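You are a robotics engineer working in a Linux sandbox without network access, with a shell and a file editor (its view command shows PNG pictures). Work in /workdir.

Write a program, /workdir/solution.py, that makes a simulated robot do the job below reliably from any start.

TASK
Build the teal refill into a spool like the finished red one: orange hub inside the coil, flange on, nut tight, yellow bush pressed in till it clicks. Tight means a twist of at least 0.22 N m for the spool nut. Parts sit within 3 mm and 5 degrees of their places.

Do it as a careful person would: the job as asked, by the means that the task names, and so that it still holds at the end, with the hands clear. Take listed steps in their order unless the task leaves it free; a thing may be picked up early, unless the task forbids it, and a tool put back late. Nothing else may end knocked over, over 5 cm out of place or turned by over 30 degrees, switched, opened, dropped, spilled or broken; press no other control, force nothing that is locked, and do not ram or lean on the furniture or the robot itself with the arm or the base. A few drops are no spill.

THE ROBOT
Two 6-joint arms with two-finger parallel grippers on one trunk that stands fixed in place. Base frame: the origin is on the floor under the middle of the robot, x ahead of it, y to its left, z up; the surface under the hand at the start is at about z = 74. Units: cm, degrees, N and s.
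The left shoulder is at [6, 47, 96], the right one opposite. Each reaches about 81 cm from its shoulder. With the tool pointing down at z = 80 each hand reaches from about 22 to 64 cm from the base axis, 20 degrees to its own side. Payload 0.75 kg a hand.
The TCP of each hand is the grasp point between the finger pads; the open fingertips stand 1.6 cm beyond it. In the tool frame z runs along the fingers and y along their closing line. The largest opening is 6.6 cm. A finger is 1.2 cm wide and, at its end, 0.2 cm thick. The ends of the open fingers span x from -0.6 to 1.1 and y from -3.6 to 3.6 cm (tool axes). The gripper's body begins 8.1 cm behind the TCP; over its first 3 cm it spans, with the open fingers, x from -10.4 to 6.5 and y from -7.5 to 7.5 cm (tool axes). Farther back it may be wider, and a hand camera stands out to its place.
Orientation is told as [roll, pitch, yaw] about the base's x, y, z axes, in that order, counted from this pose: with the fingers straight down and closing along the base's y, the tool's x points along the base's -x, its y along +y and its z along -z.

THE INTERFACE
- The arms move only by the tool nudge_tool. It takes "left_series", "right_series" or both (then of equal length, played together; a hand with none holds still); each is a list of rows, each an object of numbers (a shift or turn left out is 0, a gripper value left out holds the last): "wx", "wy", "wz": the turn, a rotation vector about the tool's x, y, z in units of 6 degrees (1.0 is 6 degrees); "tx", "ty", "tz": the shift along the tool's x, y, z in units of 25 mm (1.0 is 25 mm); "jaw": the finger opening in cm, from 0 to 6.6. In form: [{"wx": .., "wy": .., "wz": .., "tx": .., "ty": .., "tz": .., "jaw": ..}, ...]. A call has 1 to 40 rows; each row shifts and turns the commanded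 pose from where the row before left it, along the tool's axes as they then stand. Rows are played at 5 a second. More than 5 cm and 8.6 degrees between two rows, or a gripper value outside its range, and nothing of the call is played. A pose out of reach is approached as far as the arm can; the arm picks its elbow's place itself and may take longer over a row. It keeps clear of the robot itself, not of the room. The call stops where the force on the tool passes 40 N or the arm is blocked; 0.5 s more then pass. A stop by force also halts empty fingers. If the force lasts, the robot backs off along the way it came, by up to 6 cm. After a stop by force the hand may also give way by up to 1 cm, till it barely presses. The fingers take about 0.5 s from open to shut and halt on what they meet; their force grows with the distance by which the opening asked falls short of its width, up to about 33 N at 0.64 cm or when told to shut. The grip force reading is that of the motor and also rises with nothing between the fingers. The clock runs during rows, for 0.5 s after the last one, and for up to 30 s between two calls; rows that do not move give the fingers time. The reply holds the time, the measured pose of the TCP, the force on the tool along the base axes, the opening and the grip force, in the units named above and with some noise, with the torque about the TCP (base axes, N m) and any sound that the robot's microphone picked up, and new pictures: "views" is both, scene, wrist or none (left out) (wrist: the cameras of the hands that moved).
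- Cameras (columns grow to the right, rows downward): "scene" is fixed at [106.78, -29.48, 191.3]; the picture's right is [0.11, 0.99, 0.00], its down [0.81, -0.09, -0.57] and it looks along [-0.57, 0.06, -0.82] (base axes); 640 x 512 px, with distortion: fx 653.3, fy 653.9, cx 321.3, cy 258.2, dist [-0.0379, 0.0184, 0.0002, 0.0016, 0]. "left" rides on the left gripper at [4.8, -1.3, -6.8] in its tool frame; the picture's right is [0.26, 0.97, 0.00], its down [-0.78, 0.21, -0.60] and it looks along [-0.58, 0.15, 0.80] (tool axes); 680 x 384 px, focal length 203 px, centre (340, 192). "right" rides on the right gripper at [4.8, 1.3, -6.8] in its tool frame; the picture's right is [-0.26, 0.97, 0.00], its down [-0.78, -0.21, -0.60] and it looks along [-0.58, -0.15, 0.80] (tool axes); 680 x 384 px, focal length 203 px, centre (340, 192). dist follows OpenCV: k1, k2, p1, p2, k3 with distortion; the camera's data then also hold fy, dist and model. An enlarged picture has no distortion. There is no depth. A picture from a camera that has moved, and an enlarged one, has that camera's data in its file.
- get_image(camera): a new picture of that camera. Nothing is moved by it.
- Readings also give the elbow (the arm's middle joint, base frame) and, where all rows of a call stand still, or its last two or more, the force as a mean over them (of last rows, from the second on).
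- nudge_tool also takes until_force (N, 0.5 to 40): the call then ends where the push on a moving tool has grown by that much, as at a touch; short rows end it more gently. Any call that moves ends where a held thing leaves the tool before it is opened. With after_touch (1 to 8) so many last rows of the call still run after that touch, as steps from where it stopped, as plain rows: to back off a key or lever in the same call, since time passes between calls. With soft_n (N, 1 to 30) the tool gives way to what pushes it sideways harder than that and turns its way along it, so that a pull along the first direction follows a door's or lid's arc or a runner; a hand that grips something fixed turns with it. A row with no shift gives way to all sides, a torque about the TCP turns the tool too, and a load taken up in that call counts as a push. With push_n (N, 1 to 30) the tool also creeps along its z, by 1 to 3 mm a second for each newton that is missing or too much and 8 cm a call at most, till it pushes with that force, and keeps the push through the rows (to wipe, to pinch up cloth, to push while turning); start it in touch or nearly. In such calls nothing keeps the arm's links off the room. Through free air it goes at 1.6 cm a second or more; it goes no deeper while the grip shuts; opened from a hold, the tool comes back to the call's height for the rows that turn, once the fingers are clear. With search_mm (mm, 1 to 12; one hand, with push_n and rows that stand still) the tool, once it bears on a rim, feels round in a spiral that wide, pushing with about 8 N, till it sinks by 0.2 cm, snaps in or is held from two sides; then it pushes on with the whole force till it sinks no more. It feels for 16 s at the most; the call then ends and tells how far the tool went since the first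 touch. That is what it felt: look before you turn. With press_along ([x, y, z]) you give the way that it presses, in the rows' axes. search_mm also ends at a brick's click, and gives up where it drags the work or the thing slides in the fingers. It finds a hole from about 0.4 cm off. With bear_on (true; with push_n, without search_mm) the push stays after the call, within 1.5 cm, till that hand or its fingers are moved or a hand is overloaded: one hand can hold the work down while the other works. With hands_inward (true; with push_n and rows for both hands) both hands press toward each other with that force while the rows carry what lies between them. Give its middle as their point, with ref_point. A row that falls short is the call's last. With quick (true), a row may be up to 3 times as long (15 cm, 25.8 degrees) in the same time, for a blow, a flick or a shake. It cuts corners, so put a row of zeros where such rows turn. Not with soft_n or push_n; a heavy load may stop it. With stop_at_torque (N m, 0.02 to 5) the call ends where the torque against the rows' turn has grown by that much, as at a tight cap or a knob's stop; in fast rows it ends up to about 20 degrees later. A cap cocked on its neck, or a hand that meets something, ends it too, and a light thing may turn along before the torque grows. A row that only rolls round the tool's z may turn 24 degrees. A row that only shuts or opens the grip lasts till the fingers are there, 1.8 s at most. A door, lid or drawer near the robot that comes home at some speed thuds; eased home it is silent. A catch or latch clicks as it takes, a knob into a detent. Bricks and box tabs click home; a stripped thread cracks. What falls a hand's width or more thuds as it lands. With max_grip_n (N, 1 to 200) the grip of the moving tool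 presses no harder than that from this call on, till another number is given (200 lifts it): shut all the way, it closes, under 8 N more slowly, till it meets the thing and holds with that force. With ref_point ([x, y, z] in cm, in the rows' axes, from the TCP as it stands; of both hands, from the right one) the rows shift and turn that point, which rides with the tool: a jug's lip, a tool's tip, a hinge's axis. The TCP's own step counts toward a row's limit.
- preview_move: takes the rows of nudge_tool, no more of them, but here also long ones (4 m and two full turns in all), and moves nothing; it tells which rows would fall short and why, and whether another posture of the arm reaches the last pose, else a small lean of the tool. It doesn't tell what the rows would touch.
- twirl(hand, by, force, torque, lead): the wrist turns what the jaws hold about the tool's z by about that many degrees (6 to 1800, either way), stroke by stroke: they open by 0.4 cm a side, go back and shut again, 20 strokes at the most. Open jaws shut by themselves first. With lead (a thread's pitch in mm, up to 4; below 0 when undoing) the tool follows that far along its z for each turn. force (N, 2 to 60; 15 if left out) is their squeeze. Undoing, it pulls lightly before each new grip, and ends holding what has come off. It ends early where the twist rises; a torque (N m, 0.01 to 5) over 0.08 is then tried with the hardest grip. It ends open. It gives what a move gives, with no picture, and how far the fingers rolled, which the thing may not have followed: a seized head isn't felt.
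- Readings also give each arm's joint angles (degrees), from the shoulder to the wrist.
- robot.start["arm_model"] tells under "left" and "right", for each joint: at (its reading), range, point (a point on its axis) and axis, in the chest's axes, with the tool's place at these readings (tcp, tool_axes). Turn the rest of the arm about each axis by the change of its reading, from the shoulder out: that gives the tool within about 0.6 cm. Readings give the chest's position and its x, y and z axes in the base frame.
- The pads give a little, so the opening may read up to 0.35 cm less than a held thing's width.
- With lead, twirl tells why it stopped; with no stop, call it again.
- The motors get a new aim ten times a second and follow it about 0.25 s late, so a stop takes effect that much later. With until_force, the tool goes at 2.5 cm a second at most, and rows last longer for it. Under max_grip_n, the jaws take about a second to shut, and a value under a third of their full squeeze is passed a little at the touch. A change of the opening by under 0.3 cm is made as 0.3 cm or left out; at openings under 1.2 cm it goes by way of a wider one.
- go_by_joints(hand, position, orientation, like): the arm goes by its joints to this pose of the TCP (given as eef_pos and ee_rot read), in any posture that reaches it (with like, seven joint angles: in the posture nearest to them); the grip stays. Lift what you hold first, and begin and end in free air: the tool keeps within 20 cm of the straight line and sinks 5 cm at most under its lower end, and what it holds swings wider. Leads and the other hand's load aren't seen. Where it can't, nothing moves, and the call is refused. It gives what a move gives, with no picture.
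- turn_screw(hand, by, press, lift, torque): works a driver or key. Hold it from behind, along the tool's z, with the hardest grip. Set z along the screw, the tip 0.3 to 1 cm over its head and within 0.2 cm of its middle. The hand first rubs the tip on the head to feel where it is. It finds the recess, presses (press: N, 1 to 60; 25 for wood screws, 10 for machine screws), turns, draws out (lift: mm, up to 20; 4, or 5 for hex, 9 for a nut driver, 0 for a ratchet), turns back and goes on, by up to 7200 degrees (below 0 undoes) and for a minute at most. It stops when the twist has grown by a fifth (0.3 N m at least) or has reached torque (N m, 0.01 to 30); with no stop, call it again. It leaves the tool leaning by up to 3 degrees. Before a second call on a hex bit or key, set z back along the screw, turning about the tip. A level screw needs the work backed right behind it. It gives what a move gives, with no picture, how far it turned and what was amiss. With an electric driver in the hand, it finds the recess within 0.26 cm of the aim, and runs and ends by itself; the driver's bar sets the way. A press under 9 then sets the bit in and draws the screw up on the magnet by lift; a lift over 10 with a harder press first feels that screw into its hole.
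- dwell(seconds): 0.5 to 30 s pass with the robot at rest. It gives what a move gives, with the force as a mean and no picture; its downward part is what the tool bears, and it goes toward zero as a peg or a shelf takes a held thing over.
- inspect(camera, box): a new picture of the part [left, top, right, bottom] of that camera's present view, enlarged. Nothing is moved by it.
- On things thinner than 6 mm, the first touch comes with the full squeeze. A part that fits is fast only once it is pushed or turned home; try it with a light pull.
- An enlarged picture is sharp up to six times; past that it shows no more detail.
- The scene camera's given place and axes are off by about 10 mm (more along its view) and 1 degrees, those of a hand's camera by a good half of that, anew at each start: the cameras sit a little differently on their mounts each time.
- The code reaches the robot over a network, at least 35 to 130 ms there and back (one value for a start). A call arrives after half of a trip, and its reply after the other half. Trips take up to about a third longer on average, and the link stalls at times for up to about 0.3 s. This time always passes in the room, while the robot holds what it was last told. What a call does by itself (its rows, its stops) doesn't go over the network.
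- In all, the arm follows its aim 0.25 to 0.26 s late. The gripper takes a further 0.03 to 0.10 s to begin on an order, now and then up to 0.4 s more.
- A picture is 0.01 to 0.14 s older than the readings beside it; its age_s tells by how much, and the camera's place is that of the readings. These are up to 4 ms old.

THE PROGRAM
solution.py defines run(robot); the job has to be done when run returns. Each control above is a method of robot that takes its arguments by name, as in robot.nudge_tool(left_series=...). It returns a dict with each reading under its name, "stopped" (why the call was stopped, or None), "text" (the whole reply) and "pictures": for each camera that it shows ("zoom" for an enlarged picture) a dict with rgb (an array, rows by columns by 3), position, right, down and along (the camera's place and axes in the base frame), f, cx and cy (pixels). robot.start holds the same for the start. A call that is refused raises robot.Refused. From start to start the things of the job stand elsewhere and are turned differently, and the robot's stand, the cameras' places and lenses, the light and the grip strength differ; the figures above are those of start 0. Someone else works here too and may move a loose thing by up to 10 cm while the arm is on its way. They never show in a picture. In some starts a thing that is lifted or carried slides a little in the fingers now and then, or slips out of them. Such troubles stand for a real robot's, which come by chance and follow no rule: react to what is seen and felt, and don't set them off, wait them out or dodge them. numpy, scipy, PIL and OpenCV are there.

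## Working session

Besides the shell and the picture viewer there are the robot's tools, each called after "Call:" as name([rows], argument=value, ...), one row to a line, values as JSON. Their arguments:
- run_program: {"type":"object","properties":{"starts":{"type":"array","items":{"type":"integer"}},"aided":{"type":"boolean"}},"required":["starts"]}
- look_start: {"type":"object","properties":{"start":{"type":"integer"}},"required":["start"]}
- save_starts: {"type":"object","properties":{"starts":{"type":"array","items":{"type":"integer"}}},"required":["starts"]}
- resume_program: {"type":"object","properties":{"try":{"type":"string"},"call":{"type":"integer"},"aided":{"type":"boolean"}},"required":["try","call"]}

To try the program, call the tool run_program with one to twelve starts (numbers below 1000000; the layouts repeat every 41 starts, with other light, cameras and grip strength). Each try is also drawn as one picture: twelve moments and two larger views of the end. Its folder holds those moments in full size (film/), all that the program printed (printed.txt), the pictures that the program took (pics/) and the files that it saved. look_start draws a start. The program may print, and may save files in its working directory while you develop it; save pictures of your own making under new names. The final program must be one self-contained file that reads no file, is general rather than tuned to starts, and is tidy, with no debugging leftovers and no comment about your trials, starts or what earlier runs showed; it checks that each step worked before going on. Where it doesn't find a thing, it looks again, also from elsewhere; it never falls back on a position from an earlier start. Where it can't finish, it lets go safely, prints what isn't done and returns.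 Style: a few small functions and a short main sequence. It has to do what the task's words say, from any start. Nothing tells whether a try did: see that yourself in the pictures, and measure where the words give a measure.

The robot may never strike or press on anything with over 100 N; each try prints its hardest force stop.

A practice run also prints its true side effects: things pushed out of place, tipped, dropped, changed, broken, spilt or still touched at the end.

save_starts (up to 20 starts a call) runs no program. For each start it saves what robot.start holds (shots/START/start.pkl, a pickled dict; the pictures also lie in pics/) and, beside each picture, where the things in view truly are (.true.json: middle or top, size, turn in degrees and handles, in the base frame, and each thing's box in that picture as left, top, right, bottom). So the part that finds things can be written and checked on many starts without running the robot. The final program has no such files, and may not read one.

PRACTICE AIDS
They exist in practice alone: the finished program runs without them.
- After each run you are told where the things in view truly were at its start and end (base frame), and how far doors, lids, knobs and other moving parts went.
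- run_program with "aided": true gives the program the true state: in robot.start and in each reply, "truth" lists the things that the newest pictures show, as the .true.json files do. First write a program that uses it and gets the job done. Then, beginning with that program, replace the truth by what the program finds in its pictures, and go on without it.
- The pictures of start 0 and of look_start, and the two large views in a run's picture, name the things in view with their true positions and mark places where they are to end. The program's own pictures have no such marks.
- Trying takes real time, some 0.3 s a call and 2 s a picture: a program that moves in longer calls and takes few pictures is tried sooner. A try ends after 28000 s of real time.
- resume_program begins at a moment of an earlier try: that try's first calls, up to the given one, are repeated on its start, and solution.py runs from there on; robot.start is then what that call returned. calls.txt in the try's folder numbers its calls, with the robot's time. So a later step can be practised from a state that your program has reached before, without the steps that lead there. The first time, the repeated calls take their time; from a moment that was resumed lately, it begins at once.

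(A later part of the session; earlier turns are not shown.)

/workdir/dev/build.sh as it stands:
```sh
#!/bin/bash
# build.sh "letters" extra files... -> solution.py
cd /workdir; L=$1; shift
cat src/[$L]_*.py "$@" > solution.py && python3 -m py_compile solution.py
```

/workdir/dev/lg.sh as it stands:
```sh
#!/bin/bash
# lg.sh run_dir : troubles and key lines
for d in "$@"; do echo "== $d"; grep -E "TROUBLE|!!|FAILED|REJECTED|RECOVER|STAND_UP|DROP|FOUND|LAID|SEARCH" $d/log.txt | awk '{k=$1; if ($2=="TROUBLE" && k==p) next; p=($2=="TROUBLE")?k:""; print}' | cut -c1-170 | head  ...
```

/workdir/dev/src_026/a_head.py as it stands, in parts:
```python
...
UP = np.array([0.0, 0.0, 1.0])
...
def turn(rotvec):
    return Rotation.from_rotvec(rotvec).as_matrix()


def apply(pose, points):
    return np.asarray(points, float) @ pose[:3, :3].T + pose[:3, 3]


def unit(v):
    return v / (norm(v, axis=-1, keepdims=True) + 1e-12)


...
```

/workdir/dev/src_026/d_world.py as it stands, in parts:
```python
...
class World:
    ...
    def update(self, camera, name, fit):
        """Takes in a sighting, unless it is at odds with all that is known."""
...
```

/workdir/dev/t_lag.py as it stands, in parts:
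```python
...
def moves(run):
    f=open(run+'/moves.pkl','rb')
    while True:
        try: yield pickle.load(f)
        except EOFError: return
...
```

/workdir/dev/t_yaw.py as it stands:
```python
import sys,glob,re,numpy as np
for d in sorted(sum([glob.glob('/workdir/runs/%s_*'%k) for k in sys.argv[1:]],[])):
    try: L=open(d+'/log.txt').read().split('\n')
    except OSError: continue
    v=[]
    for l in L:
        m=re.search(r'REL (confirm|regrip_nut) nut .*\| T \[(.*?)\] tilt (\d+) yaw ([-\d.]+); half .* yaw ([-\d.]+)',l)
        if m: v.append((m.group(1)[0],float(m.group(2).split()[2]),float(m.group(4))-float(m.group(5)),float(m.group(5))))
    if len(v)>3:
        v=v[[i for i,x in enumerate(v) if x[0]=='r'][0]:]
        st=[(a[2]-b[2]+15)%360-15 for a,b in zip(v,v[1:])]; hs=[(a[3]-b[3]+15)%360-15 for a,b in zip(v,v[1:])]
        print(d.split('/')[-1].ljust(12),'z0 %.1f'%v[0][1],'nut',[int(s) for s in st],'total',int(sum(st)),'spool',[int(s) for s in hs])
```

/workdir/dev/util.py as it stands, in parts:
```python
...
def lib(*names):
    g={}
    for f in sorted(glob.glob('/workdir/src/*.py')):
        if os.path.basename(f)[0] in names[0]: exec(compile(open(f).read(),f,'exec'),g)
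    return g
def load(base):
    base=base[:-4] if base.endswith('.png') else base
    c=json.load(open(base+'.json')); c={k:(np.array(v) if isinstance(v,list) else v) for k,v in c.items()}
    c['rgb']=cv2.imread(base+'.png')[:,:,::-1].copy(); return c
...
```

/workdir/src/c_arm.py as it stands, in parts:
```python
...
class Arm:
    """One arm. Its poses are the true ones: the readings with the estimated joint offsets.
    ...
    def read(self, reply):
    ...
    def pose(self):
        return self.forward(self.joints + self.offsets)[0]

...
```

```bash
cd /workdir && for d in runs/032_*; do echo "== $d"; grep -E "TROUBLE|FAILED|STAND_UP|stopped in" $d/log.txt | grep -v "it sank" | cut -c1-150 | head -8; done; python3 dev/t_tw.py 032; python3 dev/t_yaw.py 032; N=0 dev/lg.sh runs/032_* | grep twists | cut -c1-150
```

```text
== runs/032_start51
[38]   !! nudge_tool {} stopped in row 5 (right hand): the held thing left the tool; the commanded pose is now the measured one []
[38] TROUBLE in pick the right hand fell short: stopped in row 5 (right hand): the held thing left the tool; the commanded pose is now the measured on
[38] TROUBLE in move_to_spot the right hand fell short: stopped in row 5 (right hand): the held thing left the tool; the commanded pose is now the mea
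[38] TROUBLE in draw_half_near the right hand fell short: stopped in row 5 (right hand): the held thing left the tool; the commanded pose is now the m
[92]   !! nudge_tool {} stopped in row 8 (right hand): the held thing left the tool; the commanded pose is now the measured one []
[92] TROUBLE in carry_to_spool the right hand fell short: stopped in row 8 (right hand): the held thing left the tool; the commanded pose is now the m
[92] TROUBLE in put_on the right hand fell short: stopped in row 8 (right hand): the held thing left the tool; the commanded pose is now the measured 
== runs/032_start52
== runs/032_start53
[102] TROUBLE in pick the hub is not where it was
[102] TROUBLE in put_on the hub is not where it was
== runs/032_start54
== runs/032_start56
[39]   !! nudge_tool {} stopped in row 6 (right hand): the held thing left the tool; the commanded pose is now the measured one []
[39] TROUBLE in pick the right hand fell short: stopped in row 6 (right hand): the held thing left the tool; the commanded pose is now the measured on
[39] TROUBLE in put_on the right hand fell short: stopped in row 6 (right hand): the held thing left the tool; the commanded pose is now the measured 
== runs/032_start57
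== runs/032_start58
== runs/032_start59
== runs/032_start60
[162]   !! nudge_tool {} stopped in row 9 (right hand): the held thing left the tool; the commanded pose is now the measured one []
[162] TROUBLE in carry_to_spool the right hand fell short: stopped in row 9 (right hand): the held thing left the tool; the commanded pose is now the 
[162] TROUBLE in put_on the right hand fell short: stopped in row 9 (right hand): the held thing left the tool; the commanded pose is now the measured
== runs/032_start85
== runs/032_start88
== runs/032_start96
032_start51  R53 gf29 -0.37(0.08) -0.35(0.05) -0.56(0.14) -0.31(0.42) H8:-0.38(0.44)
032_start52  R43 gf31 -0.35(0.01) -0.41(0.03) -0.34(-0.07) -0.45(0.26) H10:-0.55(0.42)
032_start53  R45 gf32 -0.33(0.04) -0.51(0.17) -0.48(0.14) -0.60(0.37) H9:-0.63(0.40)
032_start54  R44 gf32 -0.32(0.01) -0.30(0.05) -0.52(0.09) -0.30(0.32) H7:-0.51(0.59)
032_start56  R53 gf31 -0.35(0.12) -0.30(0.00) -0.55(0.06) -0.34(0.33) H6:-0.70(0.47) H7:-0.55(0.53)
032_start57  R51 gf30 -0.31(0.11) -0.50(0.08) -0.42(0.12) -0.59(0.34) H8:-0.50(0.46)
032_start58  R54 gf31 -0.47(0.07) -0.45(0.06) -0.31(0.02) -0.58(0.30) H7:-0.87(0.39) H5:-0.25(0.47)
032_start59  R47 gf31 -0.38(0.02) -0.60(0.08) -0.44(0.13) -0.29(0.44) H6:-0.47(0.55)
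032_start60  R49 gf32 -0.27(0.11) -0.53(-0.03) -0.30(0.09) -0.43(0.29) H7:-0.51(0.50)
032_start85  R33 gf32 -0.39(0.06) -0.47(0.17) -0.45(0.16) -0.54(0.39) H7:-0.60(0.41)
032_start88  R45 gf32 -0.33(0.09) -0.62(0.06) -0.46(0.02) -0.27(0.44) H6:-0.49(0.52)
032_start96  R52 gf26 -0.50(0.05) -0.62(0.03) -0.43(0.04) -0.57(0.32) H7:-0.44(0.57)
032_start51  z0 6.4 nut [324, 309, 321, 130, 4] total 1088 spool [4, 0, 3, 172, 36]
032_start52  z0 6.4 nut [305, 318, 309, 165, 5] total 1102 spool [2, 2, 1, 154, 32]
032_start53  z0 6.4 nut [313, 320, 307, 158, 3] total 1101 spool [3, 2, 0, 165, 30]
032_start54  z0 6.4 nut [311, 319, 306, 146, 3] total 1085 spool [1, 0, 2, 175, 23]
032_start56  z0 6.4 nut [288, 319, 307, 169, 1, 2] total 1086 spool [2, 2, 1, 153, 19, 24]
032_start57  z0 6.4 nut [332, 304, 322, 124, 4] total 1086 spool [2, 4, 0, 179, 33]
032_start58  z0 6.4 nut [332, 303, 322, 141, 3, 0] total 1101 spool [4, 1, 1, 163, 25, 31]
032_start59  z0 6.4 nut [315, 323, 304, 157, 2] total 1101 spool [3, 3, -1, 165, 21]
032_start60  z0 6.4 nut [287, 319, 306, 171, 2] total 1085 spool [1, 3, 0, 151, 25]
032_start85  z0 6.4 nut [304, 317, 305, 156, 4] total 1086 spool [1, 7, 0, 168, 21]
032_start88  z0 6.4 nut [307, 319, 307, 149, 2] total 1084 spool [1, 4, -1, 170, 20]
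032_start96  z0 6.4 nut [280, 301, 306, 195, 4] total 1086 spool [5, 28, -1, 128, 23]
  twists: | 0.07 | 0.05 | 0.14 | 0.43 | 0.11 0.26 0.38 0.35 0.37 0.37 0.37 0.45 
  twists: | 0.01 | 0.05 | -0.05 | 0.26 | -0.01 0.25 0.24 0.29 0.19 0.36 0.28 0.43 0.47 0.46 
  twists: | 0.04 | 0.17 | 0.14 | 0.37 | 0.00 0.24 0.36 0.36 0.32 0.40 0.36 0.32 0.40 
  twists: | 0.01 | 0.05 | 0.09 | 0.33 | 0.01 0.30 0.39 0.34 0.42 0.42 0.61 
  twists: | 0.13 | -0.00 | 0.07 | 0.32 | 0.02 0.12 0.15 0.23 0.36 0.49 | -0.03 0.03 0.17 0.29 0.42 0.54 0.50 
  twists: | 0.11 | 0.08 | 0.12 | 0.35 | 0.21 0.32 0.36 0.32 0.33 0.35 0.46 0.41 
  twists: | 0.08 | 0.07 | 0.02 | 0.28 | 0.12 0.30 0.26 0.34 0.40 0.36 0.30 | 0.04 0.26 0.46 0.48 0.39 
  twists: | 0.03 | 0.07 | 0.12 | 0.43 | -0.08 0.02 0.17 0.37 0.38 0.56 
  twists: | 0.10 | -0.03 | 0.09 | 0.29 | -0.08 0.10 0.35 0.34 0.40 0.46 0.50 
  twists: | 0.05 | 0.18 | 0.15 | 0.39 | -0.04 0.33 0.39 0.32 0.40 0.36 0.40 
  twists: | 0.09 | 0.06 | 0.02 | 0.44 | 0.14 0.22 0.29 0.43 0.36 0.53 
  twists: | 0.04 | 0.03 | 0.04 | 0.32 | -0.02 0.05 0.25 0.39 0.35 0.50 0.57 
```

```bash
cd /workdir && cp -r src dev/src_032 && sed -i 's/^DROP = .*/DROP = {"hub", "flange", "nut", "bush"}/' dev/drop.py && dev/build.sh abcdefg dev/debug.py dev/drop.py
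```

```text
(no output)
```

Call:
run_program(starts=[3,5,7,10,12,16], aided=true)

```text
start 3: the program ran to its end; ended at 771 s after 557 calls; force stops 0; side effects: none; picture: runs/033_start3/film.png
truly, at the start (base frame, cm): empty spool half middle [37.0, -37.8, 77.8], turned 178.0 degrees; teal refill coil middle [44.0, -19.5, 75.8], turned 41.0 degrees; orange hub middle [42.3, -2.5, 76.7], turned -89.0 degrees; top flange middle [38.6, -61.7, 74.9], turned -115.0 degrees; spool nut middle [35.0, -2.7, 75.1], turned -89.0 degrees; yellow bush middle [29.6, -2.9, 75.5], turned -89.0 degrees; purple parts tray middle [36.8, -2.7, 74.7], turned -89.0 degrees
truly, at the end (base frame, cm): empty spool half middle [39.0, -37.0, 77.8], turned -43.0 degrees; teal refill coil middle [38.9, -37.0, 76.2], turned 160.0 degrees; orange hub middle [38.9, -37.0, 77.3], turned 51.0 degrees; top flange middle [38.9, -36.9, 78.9], turned 122.0 degrees; spool nut middle [39.0, -37.0, 80.5], turned -33.0 degrees; yellow bush middle [39.0, -37.0, 81.6], turned 129.0 degrees; purple parts tray middle [36.8, -2.7, 74.7], turned -89.0 degrees; finished red spool middle [62.1, -46.6, 78.3], turned -97.0 degrees

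start 5: the program ran to its end; ended at 920 s after 677 calls; force stops 0; side effects: none; picture: runs/033_start5/film.png
truly, at the start (base frame, cm): empty spool half middle [49.2, -30.6, 77.8], turned -29.0 degrees; teal refill coil middle [51.3, -11.3, 75.8], turned -82.0 degrees; orange hub middle [48.1, 8.0, 76.7], turned -78.0 degrees; top flange middle [48.7, -50.8, 74.9], turned 22.0 degrees; spool nut middle [41.0, 6.4, 75.1], turned -78.0 degrees; yellow bush middle [35.7, 5.3, 75.5], turned -78.0 degrees; purple parts tray middle [42.7, 6.8, 74.7], turned -78.0 degrees; finished red spool middle [69.5, -36.7, 78.3], turned -96.0 degrees
truly, at the end (base frame, cm): empty spool half middle [53.0, -27.9, 77.8], turned 107.0 degrees; teal refill coil middle [52.9, -27.8, 76.2], turned 35.0 degrees; orange hub middle [53.0, -27.9, 77.3], turned 2.0 degrees; top flange middle [53.0, -27.8, 78.9], turned -167.0 degrees; spool nut middle [53.0, -27.9, 80.5], turned 14.0 degrees; yellow bush middle [53.0, -27.9, 81.6], turned 178.0 degrees; purple parts tray middle [42.9, 6.9, 74.7], turned -78.0 degrees

start 7: the program ran to its end; ended at 246 s after 190 calls; force stops 0; side effects: none; picture: runs/033_start7/film.png
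truly, at the start (base frame, cm): empty spool half middle [49.9, -8.5, 77.8], turned -85.0 degrees; teal refill coil middle [50.6, 11.1, 75.8], turned 31.0 degrees; orange hub middle [58.8, 27.4, 76.7], turned -88.0 degrees; top flange middle [45.6, -27.6, 74.9], turned -56.0 degrees; spool nut middle [51.5, 27.2, 75.1], turned -88.0 degrees; yellow bush middle [46.1, 27.1, 75.5], turned -88.0 degrees; purple parts tray middle [53.3, 27.3, 74.7], turned -88.0 degrees
truly, at the end (base frame, cm): empty spool half middle [45.7, -12.4, 77.8], turned -87.0 degrees; teal refill coil middle [40.4, -40.3, 75.8], turned 1.0 degrees; orange hub middle [58.8, 27.4, 76.7], turned -88.0 degrees; top flange middle [45.6, -27.6, 74.9], turned -56.0 degrees; spool nut middle [51.5, 27.2, 75.1], turned -88.0 degrees; yellow bush middle [46.1, 27.1, 75.5], turned -88.0 degrees; purple parts tray middle [53.3, 27.3, 74.7], turned -88.0 degrees
Stopped: the right hand fell short: out of reach. Not done: coil on the spool half, hub inside the coil, flange on, nut on the spindle, nut tight, bush in the spindle, bush clicked home.

start 10: the program ran to its end; ended at 931 s after 678 calls; force stops 0; side effects: none; picture: runs/033_start10/film.png
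truly, at the start (base frame, cm): empty spool half middle [58.8, -29.4, 77.8], turned -179.0 degrees; teal refill coil middle [55.8, -2.4, 75.8], turned 95.0 degrees; orange hub middle [58.1, 11.9, 76.7], turned -94.0 degrees; top flange middle [54.2, -48.0, 74.9], turned -32.0 degrees; spool nut middle [50.8, 12.4, 75.1], turned -94.0 degrees; yellow bush middle [45.4, 12.8, 75.5], turned -94.0 degrees; purple parts tray middle [52.6, 12.3, 74.7], turned -94.0 degrees
truly, at the end (base frame, cm): empty spool half middle [58.8, -28.7, 77.8], turned -30.0 degrees; teal refill coil middle [58.8, -28.7, 76.2], turned -136.0 degrees; orange hub middle [58.8, -28.6, 77.3], turned 1.0 degrees; top flange middle [58.8, -28.6, 78.9], turned 140.0 degrees; spool nut middle [58.8, -28.7, 80.5], turned -8.0 degrees; yellow bush middle [58.8, -28.7, 81.6], turned 132.0 degrees; purple parts tray middle [52.6, 12.3, 74.7], turned -94.0 degrees

start 12: the program ran to its end; ended at 788 s after 570 calls; force stops 0; side effects: none; picture: runs/033_start12/film.png
truly, at the start (base frame, cm): empty spool half middle [46.4, -32.2, 77.8], turned -72.0 degrees; teal refill coil middle [43.6, -9.9, 75.8], turned -50.0 degrees; orange hub middle [48.8, 7.2, 76.7], turned -88.0 degrees; top flange middle [49.1, -52.2, 74.9], turned 75.0 degrees; spool nut middle [41.5, 7.0, 75.1], turned -88.0 degrees; yellow bush middle [36.1, 6.8, 75.5], turned -88.0 degrees; purple parts tray middle [43.3, 7.0, 74.7], turned -88.0 degrees; finished red spool middle [68.9, -37.9, 78.3], turned -109.0 degrees
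truly, at the end (base frame, cm): empty spool half middle [48.0, -31.5, 77.8], turned 73.0 degrees; teal refill coil middle [48.1, -31.5, 76.2], turned 67.0 degrees; orange hub middle [48.0, -31.4, 77.3], turned -28.0 degrees; top flange middle [48.1, -31.5, 78.9], turned -112.0 degrees; spool nut middle [48.0, -31.5, 80.5], turned 25.0 degrees; yellow bush middle [48.0, -31.5, 81.6], turned 88.0 degrees; purple parts tray middle [43.4, 7.0, 74.7], turned -88.0 degrees

start 16: the program ran to its end; ended at 1109 s after 781 calls; force stops 0; side effects: none; picture: runs/033_start16/film.png
truly, at the start (base frame, cm): empty spool half middle [53.3, -29.8, 77.8], turned 25.0 degrees; teal refill coil middle [48.4, -12.0, 75.8], turned -178.0 degrees; orange hub middle [54.4, 5.5, 76.7], turned -93.0 degrees; top flange middle [53.0, -52.8, 74.9], turned -26.0 degrees; spool nut middle [47.1, 5.9, 75.1], turned -93.0 degrees; yellow bush middle [41.7, 6.1, 75.5], turned -93.0 degrees; purple parts tray middle [48.9, 5.8, 74.7], turned -93.0 degrees
truly, at the end (base frame, cm): empty spool half middle [55.1, -28.5, 77.8], turned 161.0 degrees; teal refill coil middle [55.0, -28.5, 76.2], turned -60.0 degrees; orange hub middle [55.1, -28.5, 77.3], turned -5.0 degrees; top flange middle [55.0, -28.6, 78.9], turned 145.0 degrees; spool nut middle [55.1, -28.5, 80.5], turned -62.0 degrees; yellow bush middle [55.1, -28.5, 81.6], turned 86.0 degrees; purple parts tray middle [48.9, 5.8, 74.7], turned -93.0 degrees
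```

```bash
cd /workdir && grep -vE "settle|fit[0-9]" runs/033_start7/log.txt | cut -c1-210 | head -60
```

```text
[26] DRAW_HALF_NEAR half
[27] MOVE_TO_SPOT right half (np.float64(0.0), 8, 0) [ 45.75 -12.    74.  ]
[27] PICK right half (np.float64(0.0), 8, 0)
[46] SET_DOWN right half [ 45.75 -12.    74.  ]
[57]    LAID half [ 46.03 -11.74  77.79] tilt 0 TRUE [45.7, -12.4, 77.8] foot 74.0 tilt 0 yaw -87.0
[57] PUT_ON coil
[60] MOVE_TO_SPOT left coil (np.float64(15.0), 0, -1) [40.25  2.75 74.  ]
[60] PICK left coil (np.float64(15.0), 0, -1)
[65] TROUBLE in pick the coil is not where it was
[65] TROUBLE in move_to_spot the coil is not where it was
[65] TROUBLE in put_on the coil is not where it was
[65] RECOVER coil False
[69] SEARCH coil
[71]    FOUND coil [45.22 12.08 75.69] tilt 0 TRUE [45.2, 11.6, 75.8] foot 74.0 tilt 0 yaw 31.0
[72] PUT_ON coil
[73] MOVE_TO_SPOT left coil (np.float64(-30.0), 24, 1) [53.75  1.5  74.  ]
[73] PICK left coil (np.float64(-30.0), 24, 1)
[92] SET_DOWN left coil [53.75  1.5  74.  ]
[103]    LAID coil [54.28  1.   76.34] tilt 1 TRUE [53.9, 0.7, 75.8] foot 74.0 tilt 0 yaw 33.0
[105] PICK right coil (np.float64(-15.0), 32, 1)
[121] CARRY_TO_SPOOL right coil
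[126]   REL carry_to_spool coil [-0.21  0.04  9.53] [0.34 0.6 ] | T [-0.2   0.1   9.49] tilt 1 yaw 33.0; half [45.7, -12.4] yaw -87.0
[126] LOWER right coil
[131]   !! nudge_tool {}  ["right hand out of reach, approached as far as the arm can: row 2 (row 2: the arm can't take that pose from this posture; short by 0.9 cm and 3.0 degre"]
[131] TROUBLE in lower the right hand fell short: out of reach
[131]   REL lower coil [ 0.26 -0.37  1.95] [-1.21  0.19] | T [ 0.3  -0.2   2.09] tilt 1 yaw 33.0; half [45.7, -12.4] yaw -87.0
[131] TROUBLE in put_on the right hand fell short: out of reach
[131] RECOVER coil False
[133]   !! nudge_tool {}  ["right hand out of reach, approached as far as the arm can: row 4 (row 4: the arm can't take that pose from this posture; short by 0.9 cm and 0.0 degre"]
[133] TROUBLE in recover the right hand fell short: out of reach
[133] RECOVER coil True
[138] SET_DOWN right coil [ 40.5 -40.   74. ]
[150]   !! nudge_tool {}  ["right hand out of reach, approached as far as the arm can: row 3 (row 3: the arm can't take that pose from this posture; short by 1.5 cm and 1.0 degre"]
[150] TROUBLE in recover the right hand fell short: out of reach
[150] RECOVER coil False
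[153]   !! nudge_tool {}  ["right hand out of reach, approached as far as the arm can: row 3 (row 3: the arm can't take that pose from this posture; short by 1.5 cm and 3.0 degre"]
[153] TROUBLE in recover the right hand fell short: out of reach
[153] RECOVER coil False
[156]   !! nudge_tool {}  ['right hand out of reach, approached as far as the arm can: row 9 (row 9: joint 4, 6 at its end (1 is at the shoulder); short by 0.5 cm and 3.0 degrees']
[156] TROUBLE in recover the right hand fell short: out of reach
[156] RECOVER coil True
[175] SEARCH coil
[177]    FOUND coil [ 40.89 -39.97  75.86] tilt 0 TRUE [40.4, -40.3, 75.8] foot 74.0 tilt 0 yaw 1.0
[178] PUT_ON coil
[178] PICK right coil (np.float64(0.0), 0, -1)
[182]   !! nudge_tool {}  ['right hand out of reach, approached as far as the arm can: row 3 (row 3: joint 4 at its end (1 is at the shoulder); short by 0.9 cm and 3.0 degrees)']
[182] TROUBLE in pick the right hand fell short: out of reach
[182] TROUBLE in put_on the right hand fell short: out of reach
[182] RECOVER coil False
[187]   !! nudge_tool {}  ['right hand out of reach, approached as far as the arm can: row 31 (row 31: joint 4 at its end (1 is at the shoulder); short by 0.3 cm and 3.0 degrees)']
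[187] TROUBLE in recover the right hand fell short: out of reach
```

```bash
cd /workdir && for d in runs/033_*; do echo "== $d"; grep -E "TROUBLE in (put_on|tighten|press_in|draw_half|recover)|FAILED|STAND_UP|stopped in|FOUND|DROP" $d/log.txt | grep -v "it sank" | cut -c1-150 | head -24; done | grep -v start7 | head -90
```

```text
== runs/033_start10
[136] DROP hub off 4.5
[138] TROUBLE in put_on the hub slipped out of the fingers
[144]    FOUND hub [ 55.88 -33.63  80.49] tilt 0 TRUE [56.1, -33.7, 80.3] foot 78.0 tilt 0 yaw -151.0
[209] DROP flange off 5.8
[211] TROUBLE in put_on the flange slipped out of the fingers
[217]    FOUND flange [ 56.29 -41.19  77.08] tilt 19 TRUE [56.6, -41.0, 77.1] foot 73.4 tilt 19 yaw -18.0
[311] DROP nut off 4.2
[313] TROUBLE in put_on the nut slipped out of the fingers
[319]    FOUND nut [ 54.99 -34.7   79.54] tilt 18 TRUE [55.3, -34.2, 79.8] foot 78.1 tilt 18 yaw -154.0
[471] DROP bush off 1.2
[473] TROUBLE in put_on the bush slipped out of the fingers
[479]    FOUND bush [ 56.32 -33.5   79.41] tilt 180 TRUE [56.6, -33.2, 79.4] foot 78.4 tilt 180 yaw 95.0
[481] STAND_UP bush
== runs/033_start12
[108] DROP hub off 1.9
[110] TROUBLE in put_on the hub slipped out of the fingers
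[116]    FOUND hub [ 39.85 -51.76  76.61] tilt 0 TRUE [38.7, -52.1, 76.3] foot 74.0 tilt 0 yaw 160.0
[179] DROP flange off 9.7
[181] TROUBLE in put_on the flange slipped out of the fingers
[187]    FOUND flange [ 48.97 -43.64  77.06] tilt 19 TRUE [48.1, -43.5, 77.1] foot 73.5 tilt 19 yaw 88.0
[241] DROP nut off 1.7
[243] TROUBLE in put_on the nut slipped out of the fingers
[249]    FOUND nut [ 40.75 -44.04  74.49] tilt 0 TRUE [39.9, -43.6, 74.7] foot 74.0 tilt 0 yaw -125.0
[377] DROP bush off 1.2
[379] TROUBLE in put_on the bush slipped out of the fingers
[385]    FOUND bush [ 48.63 -35.26  79.97] tilt 180 TRUE [47.4, -35.7, 79.4] foot 78.4 tilt 180 yaw 124.0
[387] STAND_UP bush
== runs/033_start16
[40]   !! nudge_tool {} stopped in row 5 (right hand): the held thing left the tool; the commanded pose is now the measured one []
[40] TROUBLE in pick the right hand fell short: stopped in row 5 (right hand): the held thing left the tool; the commanded pose is now the measured on
[40] TROUBLE in put_on the right hand fell short: stopped in row 5 (right hand): the held thing left the tool; the commanded pose is now the measured 
[45]    FOUND coil [ 49.09 -13.1   75.78] tilt 0 TRUE [48.7, -13.5, 75.8] foot 74.0 tilt 0 yaw 179.0
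[51] TROUBLE in put_on the coil is not where it was
[57]    FOUND coil [53.85 -9.34 75.77] tilt 0 TRUE [53.5, -9.7, 75.8] foot 74.0 tilt 0 yaw 179.0
[150] DROP hub off 4.5
[152] TROUBLE in put_on the hub slipped out of the fingers
[158]    FOUND hub [ 53.95 -33.61  80.47] tilt 0 TRUE [53.5, -34.1, 80.3] foot 78.0 tilt 0 yaw -149.0
[225]   !! nudge_tool {} stopped in row 5 (right hand): the held thing left the tool; the commanded pose is now the measured one []
[225] TROUBLE in pick the right hand fell short: stopped in row 5 (right hand): the held thing left the tool; the commanded pose is now the measured o
[225] TROUBLE in put_on the right hand fell short: stopped in row 5 (right hand): the held thing left the tool; the commanded pose is now the measured
[231]    FOUND flange [ 53.14 -52.55  74.79] tilt 0 TRUE [52.9, -52.8, 74.9] foot 74.0 tilt 0 yaw -25.0
[248]   !! nudge_tool {} stopped in row 6 (right hand): the held thing left the tool; the commanded pose is now the measured one []
[248] TROUBLE in pick the right hand fell short: stopped in row 6 (right hand): the held thing left the tool; the commanded pose is now the measured o
[248] TROUBLE in put_on the right hand fell short: stopped in row 6 (right hand): the held thing left the tool; the commanded pose is now the measured
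[254]    FOUND flange [ 53.03 -52.6   74.79] tilt 0 TRUE [52.8, -52.9, 74.9] foot 74.0 tilt 0 yaw -20.0
[270] DROP flange off 2.4
[272] TROUBLE in put_on the flange slipped out of the fingers
[293]    FOUND flange [ 54.66 -43.38  74.81] tilt 0 TRUE [54.4, -43.6, 74.9] foot 74.0 tilt 0 yaw -3.0
[394] DROP nut off 7.0
[396] TROUBLE in put_on the nut slipped out of the fingers
[402]    FOUND nut [ 50.25 -44.03  74.28] tilt 0 TRUE [50.2, -43.9, 74.7] foot 74.0 tilt 180 yaw 148.0
[414] TROUBLE in put_on the nut is not between the fingers
== runs/033_start3
[77] DROP hub off 1.9
[79] TROUBLE in put_on the hub slipped out of the fingers
[85]    FOUND hub [ 32.2  -57.63  76.9 ] tilt 7 TRUE [31.7, -57.8, 76.6] foot 73.9 tilt 7 yaw -155.0
[151] DROP flange off 5.8
[153] TROUBLE in put_on the flange slipped out of the fingers
[159]    FOUND flange [ 36.56 -50.28  76.84] tilt 18 TRUE [36.5, -50.1, 76.9] foot 73.6 tilt 18 yaw -85.0
[217] DROP nut off 1.7
[219] TROUBLE in put_on the nut slipped out of the fingers
[225]    FOUND nut [ 32.44 -41.86  78.9 ] tilt 0 TRUE [32.5, -41.6, 79.1] foot 78.4 tilt 0 yaw -173.0
[360] DROP bush off 1.2
[362] TROUBLE in put_on the bush slipped out of the fingers
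[368]    FOUND bush [ 36.74 -41.03  79.39] tilt 180 TRUE [36.6, -40.9, 79.4] foot 78.4 tilt 180 yaw 72.0
[370] STAND_UP bush
== runs/033_start5
[112] DROP hub off 4.5
[114] TROUBLE in put_on the hub slipped out of the fingers
[120]    FOUND hub [ 49.26 -34.9   80.47] tilt 0 TRUE [49.1, -34.8, 80.3] foot 78.0 tilt 0 yaw -143.0
[183] DROP flange off 5.8
[185] TROUBLE in put_on the flange slipped out of the fingers
[191]    FOUND flange [ 49.76 -42.34  76.99] tilt 19 TRUE [49.7, -42.2, 77.0] foot 73.1 tilt 19 yaw 39.0
[251] DROP nut off 4.2
[253] TROUBLE in put_on the nut slipped out of the fingers
[265]    FOUND nut [ 47.38 -35.37  78.84] tilt 0 TRUE [47.2, -35.2, 79.1] foot 78.4 tilt 0 yaw -117.0
[401]   REL confirm FAILED the nut is not seen on the spool nut [ 0.   -0.    5.74] [-0.27 -0.7 ] | T [0.  0.  5.8] tilt 0 yaw 4.0; half [50.9, -29.1]
[401] TROUBLE in tighten the nut is not seen on the spool
[478] DROP bush off 1.2
[480] TROUBLE in put_on the bush slipped out of the fingers
[486]    FOUND bush [ 50.17 -32.62  79.07] tilt 180 TRUE [50.3, -32.3, 79.4] foot 78.4 tilt 180 yaw 44.0
[488] STAND_UP bush
[65] TROUBLE in put_on the coil is not where it was
[71]    FOUND coil [45.22 12.08 75.69] tilt 0 TRUE [45.2, 11.6, 75.8] foot 74.0 tilt 0 yaw 31.0
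[131] TROUBLE in put_on the right hand fell short: out of reach
[133] TROUBLE in recover the right hand fell short: out of reach
[150] TROUBLE in recover the right hand fell short: out of reach
[153] TROUBLE in recover the right hand fell short: out of reach
[156] TROUBLE in recover the right hand fell short: out of reach
```

```bash
cd /workdir && cat > /tmp/m.py <<'E'
import pickle,sys
f=open(sys.argv[1]+'/moves.pkl','rb'); lo,hi=int(sys.argv[2]),int(sys.argv[3])
while True:
    try: n,nm,side,k,o=pickle.load(f)
    except EOFError: break
    if lo<=n<=hi:
        print(n,side[0],len(k.get(side+'_series',[])),o[side+'_eef_pos'],o[side+'_ee_rot'],o[side+'_joint angles'],o[side+'_ft_force'])
        for l in o['text'].split('\n'):
            if 'reach' in l: print('     ',l[:400])
E
python3 /tmp/m.py runs/033_start7 117 160; python3 - <<'E'
import pickle
s=pickle.load(open('/workdir/shots/7/start.pkl','rb')); print(s['arm_model']['right']['range'])
E
```

```text
117 r 3 [55.91, -3.15, 78.46] [3.1, -29.9, 30.2] [42.2, 58.0, 0.0, 53.7, -4.6, 38.5, 14.0] [-5.9, -5.7, 3.8]
118 r 5 [55.67, -3.42, 80.38] [2.4, -28.8, 30.9] [42.2, 55.9, 0.0, 53.5, -4.5, 41.9, 13.3] [5.9, 6.5, -11.2]
120 r 6 [55.7, -3.57, 87.76] [2.2, -28.4, 30.5] [42.2, 50.7, 0.0, 49.1, -4.2, 52.1, 12.8] [4.4, 2.7, -11.2]
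122 r 10 [42.14, -9.06, 88.28] [6.1, -35.5, 36.0] [46.4, 20.9, 0.0, 104.6, 0.1, 18.5, 8.3] [11.5, 10.3, -8.1]
125 r 8 [47.18, -16.18, 87.81] [8.8, -37.3, 25.0] [36.0, 19.6, 0.0, 109.0, 8.8, 13.5, 0.1] [11.0, 8.1, -9.1]
127 r 9 [47.08, -15.48, 80.88] [9.7, -38.2, 25.6] [36.4, 29.2, 0.0, 110.6, 69.1, 3.1, -60.7] [-2.6, -1.8, 2.1]
130 r 3 [47.35, -15.64, 80.84] [10.0, -38.6, 25.0] [36.0, 29.4, 0.0, 110.6, 81.1, 3.1, -72.5] [-2.9, -0.4, 2.2]
131 r 3 [47.48, -15.76, 80.74] [9.3, -38.9, 25.3] [36.0, 29.5, 0.0, 110.7, 90.3, 2.5, -82.0] [-2.1, -2.4, 3.4]
      right hand out of reach, approached as far as the arm can: row 2 (row 2: the arm can't take that pose from this posture; short by 0.9 cm and 3.0 degrees)
132 l 3 [29.53, 33.81, 98.29] [0.5, -19.5, -30.6] [29.4, -27.5, 0.0, 133.4, -0.2, 54.6, -1.1] [3.9, -2.3, 0.7]
133 r 10 [47.58, -15.87, 81.56] [9.9, -39.1, 24.1] [35.9, 28.4, 0.0, 110.8, 71.7, 2.5, -62.6] [8.5, 6.4, -11.6]
      right hand out of reach, approached as far as the arm can: row 4 (row 4: the arm can't take that pose from this posture; short by 0.9 cm and 0.0 degrees)
134 l 3 [29.53, 33.82, 98.3] [0.2, -19.6, -30.5] [29.1, -27.5, 0.0, 133.4, 0.3, 54.5, -1.5] [1.9, -1.8, -0.5]
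135 r 9 [47.75, -16.75, 88.45] [7.3, -38.5, 24.3] [35.9, 18.9, 0.0, 109.2, 0.2, 12.9, 8.8] [1.7, 0.3, -12.0]
137 r 17 [39.77, -44.22, 88.2] [9.6, -40.0, -6.3] [2.3, -7.7, 0.0, 148.5, -70.3, -4.3, 76.8] [9.5, 0.2, -3.3]
138 r 7 [39.33, -43.95, 79.98] [10.1, -38.1, -5.9] [2.3, 12.0, 0.0, 150.8, -13.3, -22.2, 18.8] [1.2, 1.9, 5.3]
139 r 3 [39.5, -44.16, 79.62] [9.9, -37.8, -6.5] [2.2, 12.9, 0.0, 150.3, -11.9, -22.3, 17.8] [-5.9, -0.9, 5.5]
140 r 3 [39.65, -43.93, 79.37] [10.6, -38.7, -7.0] [2.4, 14.2, 0.0, 150.6, -11.2, -24.9, 17.5] [3.1, -1.8, 3.6]
141 r 3 [39.4, -43.99, 79.07] [10.6, -38.5, -7.3] [2.6, 14.7, 0.0, 150.9, -10.3, -25.4, 16.9] [2.4, -2.1, 4.3]
142 r 3 [39.49, -43.94, 78.68] [10.3, -38.1, -7.3] [2.9, 15.7, 0.0, 150.4, -9.0, -25.5, 16.2] [-5.7, -1.5, 5.2]
143 r 3 [39.52, -43.92, 78.45] [10.6, -38.3, -7.8] [3.0, 16.5, 0.0, 150.4, -8.7, -26.5, 16.2] [-0.7, -0.7, 8.1]
144 r 3 [39.59, -43.88, 78.44] [10.6, -38.9, -7.9] [3.2, 16.8, 0.0, 150.6, -7.9, -27.5, 15.5] [1.0, 0.1, 10.9]
145 r 2 [39.67, -43.87, 78.45] [10.5, -38.7, -8.2] [3.5, 16.7, 0.0, 150.4, -6.9, -26.9, 15.2] [-0.8, 0.9, -2.8]
146 r 3 [39.7, -43.9, 78.47] [10.9, -38.6, -8.8] [3.3, 16.7, 0.0, 150.3, -7.3, -27.0, 15.9] [-2.1, 0.7, -6.4]
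147 r 5 [39.87, -44.16, 81.09] [10.7, -39.2, -9.0] [3.0, 9.8, 0.0, 150.5, -8.6, -20.8, 17.2] [5.6, -1.4, -11.3]
148 r 5 [39.9, -44.49, 86.17] [9.7, -39.6, -8.7] [3.0, -3.1, 0.0, 149.3, -18.1, -7.0, 26.9] [0.7, -1.3, -10.0]
149 r 3 [39.92, -44.58, 86.19] [9.4, -39.7, -8.6] [3.0, -3.1, 0.0, 149.3, -16.3, -6.9, 25.0] [-2.3, -1.0, 0.5]
150 r 4 [39.95, -44.43, 88.25] [10.3, -39.9, -9.7] [3.1, -7.7, 0.0, 148.3, -53.2, -2.5, 62.9] [1.4, -1.7, -1.9]
      right hand out of reach, approached as far as the arm can: row 3 (row 3: the arm can't take that pose from this posture; short by 1.5 cm and 1.0 degrees)
151 l 3 [29.56, 33.85, 98.4] [0.5, -19.5, -30.5] [29.1, -27.5, 0.0, 133.2, 0.0, 54.8, -1.4] [-1.9, 2.0, -1.0]
152 r 3 [39.98, -44.54, 88.32] [9.9, -40.1, -9.1] [3.0, -7.7, 0.0, 148.2, -54.5, -2.5, 63.7] [2.2, -0.8, -1.2]
153 r 11 [40.07, -43.95, 89.35] [10.0, -41.4, -7.9] [3.9, -9.6, 0.0, 148.0, -71.9, -2.2, 80.7] [6.5, -1.4, -0.9]
      right hand out of reach, approached as far as the arm can: row 3 (row 3: the arm can't take that pose from this posture; short by 1.5 cm and 3.0 degrees)
154 l 3 [29.57, 33.84, 98.41] [0.5, -19.5, -30.5] [29.1, -27.5, 0.0, 133.2, 0.0, 54.8, -1.4] [-1.4, 2.2, -0.5]
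155 r 3 [40.07, -43.95, 89.37] [9.9, -41.4, -7.7] [3.9, -9.6, 0.0, 148.0, -72.1, -2.2, 80.7] [6.1, -1.9, -0.8]
156 r 10 [30.37, -33.28, 98.23] [3.2, -20.3, 28.5] [26.7, -25.7, 0.0, 132.5, -175.2, -53.1, 175.3] [-1.5, -0.7, -6.2]
      right hand out of reach, approached as far as the arm can: row 9 (row 9: joint 4, 6 at its end (1 is at the shoulder); short by 0.5 cm and 3.0 degrees)
157 l 3 [29.57, 33.84, 98.42] [0.5, -19.5, -30.6] [29.1, -27.5, 0.0, 133.2, 0.0, 54.8, -1.4] [-1.9, 0.8, -0.3]
158 r 3 [30.39, -33.26, 98.28] [3.2, -20.4, 28.6] [26.7, -25.8, 0.0, 132.5, -175.2, -53.2, 175.3] [-1.2, -0.8, -4.6]
159 r 11 [30.48, -33.18, 98.35] [-4.7, 20.3, -156.5] [27.0, -25.8, 0.0, 132.4, -175.6, -52.9, 0.6] [0.9, 1.4, -1.7]
160 l 3 [29.57, 33.83, 98.42] [0.5, -19.5, -30.6] [29.2, -27.4, 0.0, 133.2, 0.0, 54.8, -1.4] [-0.8, 0.6, 0.3]
[[-175.0, 175.0], [-104.0, 70.0], [0.0, 0.0], [2.0, 178.0], [-175.0, 175.0], [-105.0, 126.0], [-175.0, 175.0]]
```

```bash
cd /workdir && cat > dev/t_bend.py <<'E'
import sys; sys.path.insert(0,'/workdir/dev')
from util import *
g=lib('abc'); globals().update(g)
def bend(self,pose):
    out = apply(pose, [0, 0, -20]) - self.shoulder
    dip = np.arccos(min(norm(out) / 60.6, 1))
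    under = turn((dip + np.pi / 2) * unit(np.cross(UP, out))) @ unit(out)
    return np.degrees(np.arcsin(under @ pose[:3, 2]))
err=[]
for d in sorted(sum([glob.glob('/workdir/runs/%s_*'%k) for k in sys.argv[1:]],[])):
    class R: start=pickle.load(open(glob.glob('/workdir/shots/%d/start.pkl'%(int(d.split('start')[-1])%41))[0],'rb'))
    f=open(d+'/moves.pkl','rb'); lo={'left':(999,0),'right':(999,0)}; q4=0
    arms={s:Arm(R,s) for s in lo}
    while True:
        try: n,nm,side,k,o=pickle.load(f)
        except EOFError: break
        a=arms[side]; a.read(o); q=np.degrees(a.joints); b=bend(a,a.pose)
        err.append(b-np.degrees(np.arcsin(np.sin(a.joints[4])*np.cos(a.joints[3])))); lo[side]=min(lo[side],(round(b),n)); q4=max(q4,abs(q[3]))
    print(d.split('/')[-1],lo['right'],lo['left'],'q4 %.0f'%q4,end=' | ')
print(np.percentile(err,[0,1,50,99,100]))
E
python3 dev/t_bend.py 030 031 032 033
```

```text
030_start13 (21, 228) (54, 100) q4 38 | 030_start17 (41, 199) (17, 50) q4 33 | 030_start3 (34, 96) (56, 2) q4 6 | 030_start6 (23, 213) (51, 85) q4 38 | 031_start41 (26, 211) (53, 99) q4 42 | 031_start42 (37, 225) (55, 90) q4 7 | 031_start43 (49, 52) (26, 84) q4 8 | 031_start45 (47, 56) (43, 94) q4 5 | 031_start46 (4, 276) (56, 2) q4 76 | 031_start48 (50, 200) (37, 381) q4 6 | 031_start49 (21, 208) (51, 83) q4 43 | 031_start50 (25, 203) (51, 96) q4 44 | 032_start51 (38, 89) (39, 167) q4 15 | 032_start52 (12, 248) (56, 2) q4 63 | 032_start53 (8, 285) (53, 89) q4 75 | 032_start54 (17, 248) (56, 2) q4 43 | 032_start56 (25, 404) (33, 104) q4 7 | 032_start57 (32, 361) (26, 85) q4 7 | 032_start58 (41, 187) (13, 54) q4 12 | 032_start59 (27, 228) (29, 96) q4 22 | 032_start60 (48, 60) (54, 362) q4 21 | 032_start85 (20, 180) (56, 2) q4 12 | 032_start88 (27, 238) (51, 85) q4 29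 | 032_start96 (54, 225) (27, 116) q4 2 | 033_start10 (8, 83) (38, 109) q4 53 | 033_start12 (20, 243) (52, 85) q4 50 | 033_start16 (39, 707) (26, 121) q4 50 | 033_start3 (21, 94) (56, 2) q4 52 | 033_start5 (29, 250) (56, 2) q4 51 | 033_start7 (-26, 144) (21, 79) q4 175 | [-0.46  0.06  0.37  1.02  1.5 ]
```

```bash
cd /workdir && for x in "031_start46 276" "032_start53 285" "032_start52 248" "033_start10 83" "032_start58 54" "032_start54 248"; do set -- $x; echo "== $x"; awk -F'[][]' -v n=$2 '$2>=n-45 && $2<=n' runs/$1/log.txt | grep -E "PICK|CARRY|LOWER|MOVE_TO|SET_D" | tail -4 | cut -c1-100; python3 /tmp/m.py runs/$1 $2 $2; done
```

```text
== 031_start46 276
[235] CARRY_TO_SPOOL right nut
[241] LOWER right nut
[259] CARRY_TO_SPOOL right nut
[265] LOWER right nut
276 r 3 [48.28, -30.62, 82.71] [5.8, -36.0, -2.8] [26.0, 19.1, 0.0, 122.8, -73.8, 11.6, 96.8] [1.1, 0.5, 3.5]
== 032_start53 285
[254] PICK right nut (np.float64(-33.24389587152903), 32, 0)
[269] CARRY_TO_SPOOL right nut
[275] LOWER right nut
285 r 3 [47.11, -32.35, 82.86] [-3.0, -40.0, -12.7] [32.6, 20.5, 0.0, 122.2, -74.7, 30.7, 111.1] [-1.9, -1.4, 3.1]
== 032_start52 248
[215] PICK right nut (np.float64(-34.23726811349297), 32, 0)
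[229] CARRY_TO_SPOOL right nut
[235] LOWER right nut
248 r 3 [42.99, -26.28, 82.83] [-0.1, -34.1, -2.3] [39.4, 17.5, 0.0, 123.9, -62.8, 24.8, 96.9] [0.8, 1.1, 5.5]
== 033_start10 83
[43] SET_DOWN right half [ 56.25 -30.25  74.  ]
[53] PICK right coil (np.float64(-15.0), 28, 1)
[66] CARRY_TO_SPOOL right coil
[71] LOWER right coil
83 r 3 [56.95, -34.84, 79.46] [9.2, -33.4, -0.3] [12.7, 32.2, 0.0, 105.8, 14.4, 7.8, -3.5] [0.2, 0.9, -2.0]
== 032_start58 54
[27] MOVE_TO_SPOT left coil (np.float64(-15.0), 36, 1) [39.75 -1.75 74.  ]
[27] PICK left coil (np.float64(-15.0), 36, 1)
[49] SET_DOWN left coil [39.75 -1.75 74.  ]
54 l 3 [35.6, -3.29, 78.69] [4.2, -35.9, -70.0] [58.7, 41.0, 0.0, 90.6, 11.3, 12.6, -20.2] [8.0, -11.9, -9.4]
== 032_start54 248
[218] PICK right nut (np.float64(-25.89955973197206), 28, 0)
[230] CARRY_TO_SPOOL right nut
[236] LOWER right nut
248 r 3 [46.71, -32.27, 82.57] [1.6, -28.5, -10.3] [27.0, 18.5, 0.0, 120.0, -42.8, 23.1, 74.0] [0.8, 1.0, -0.9]
```

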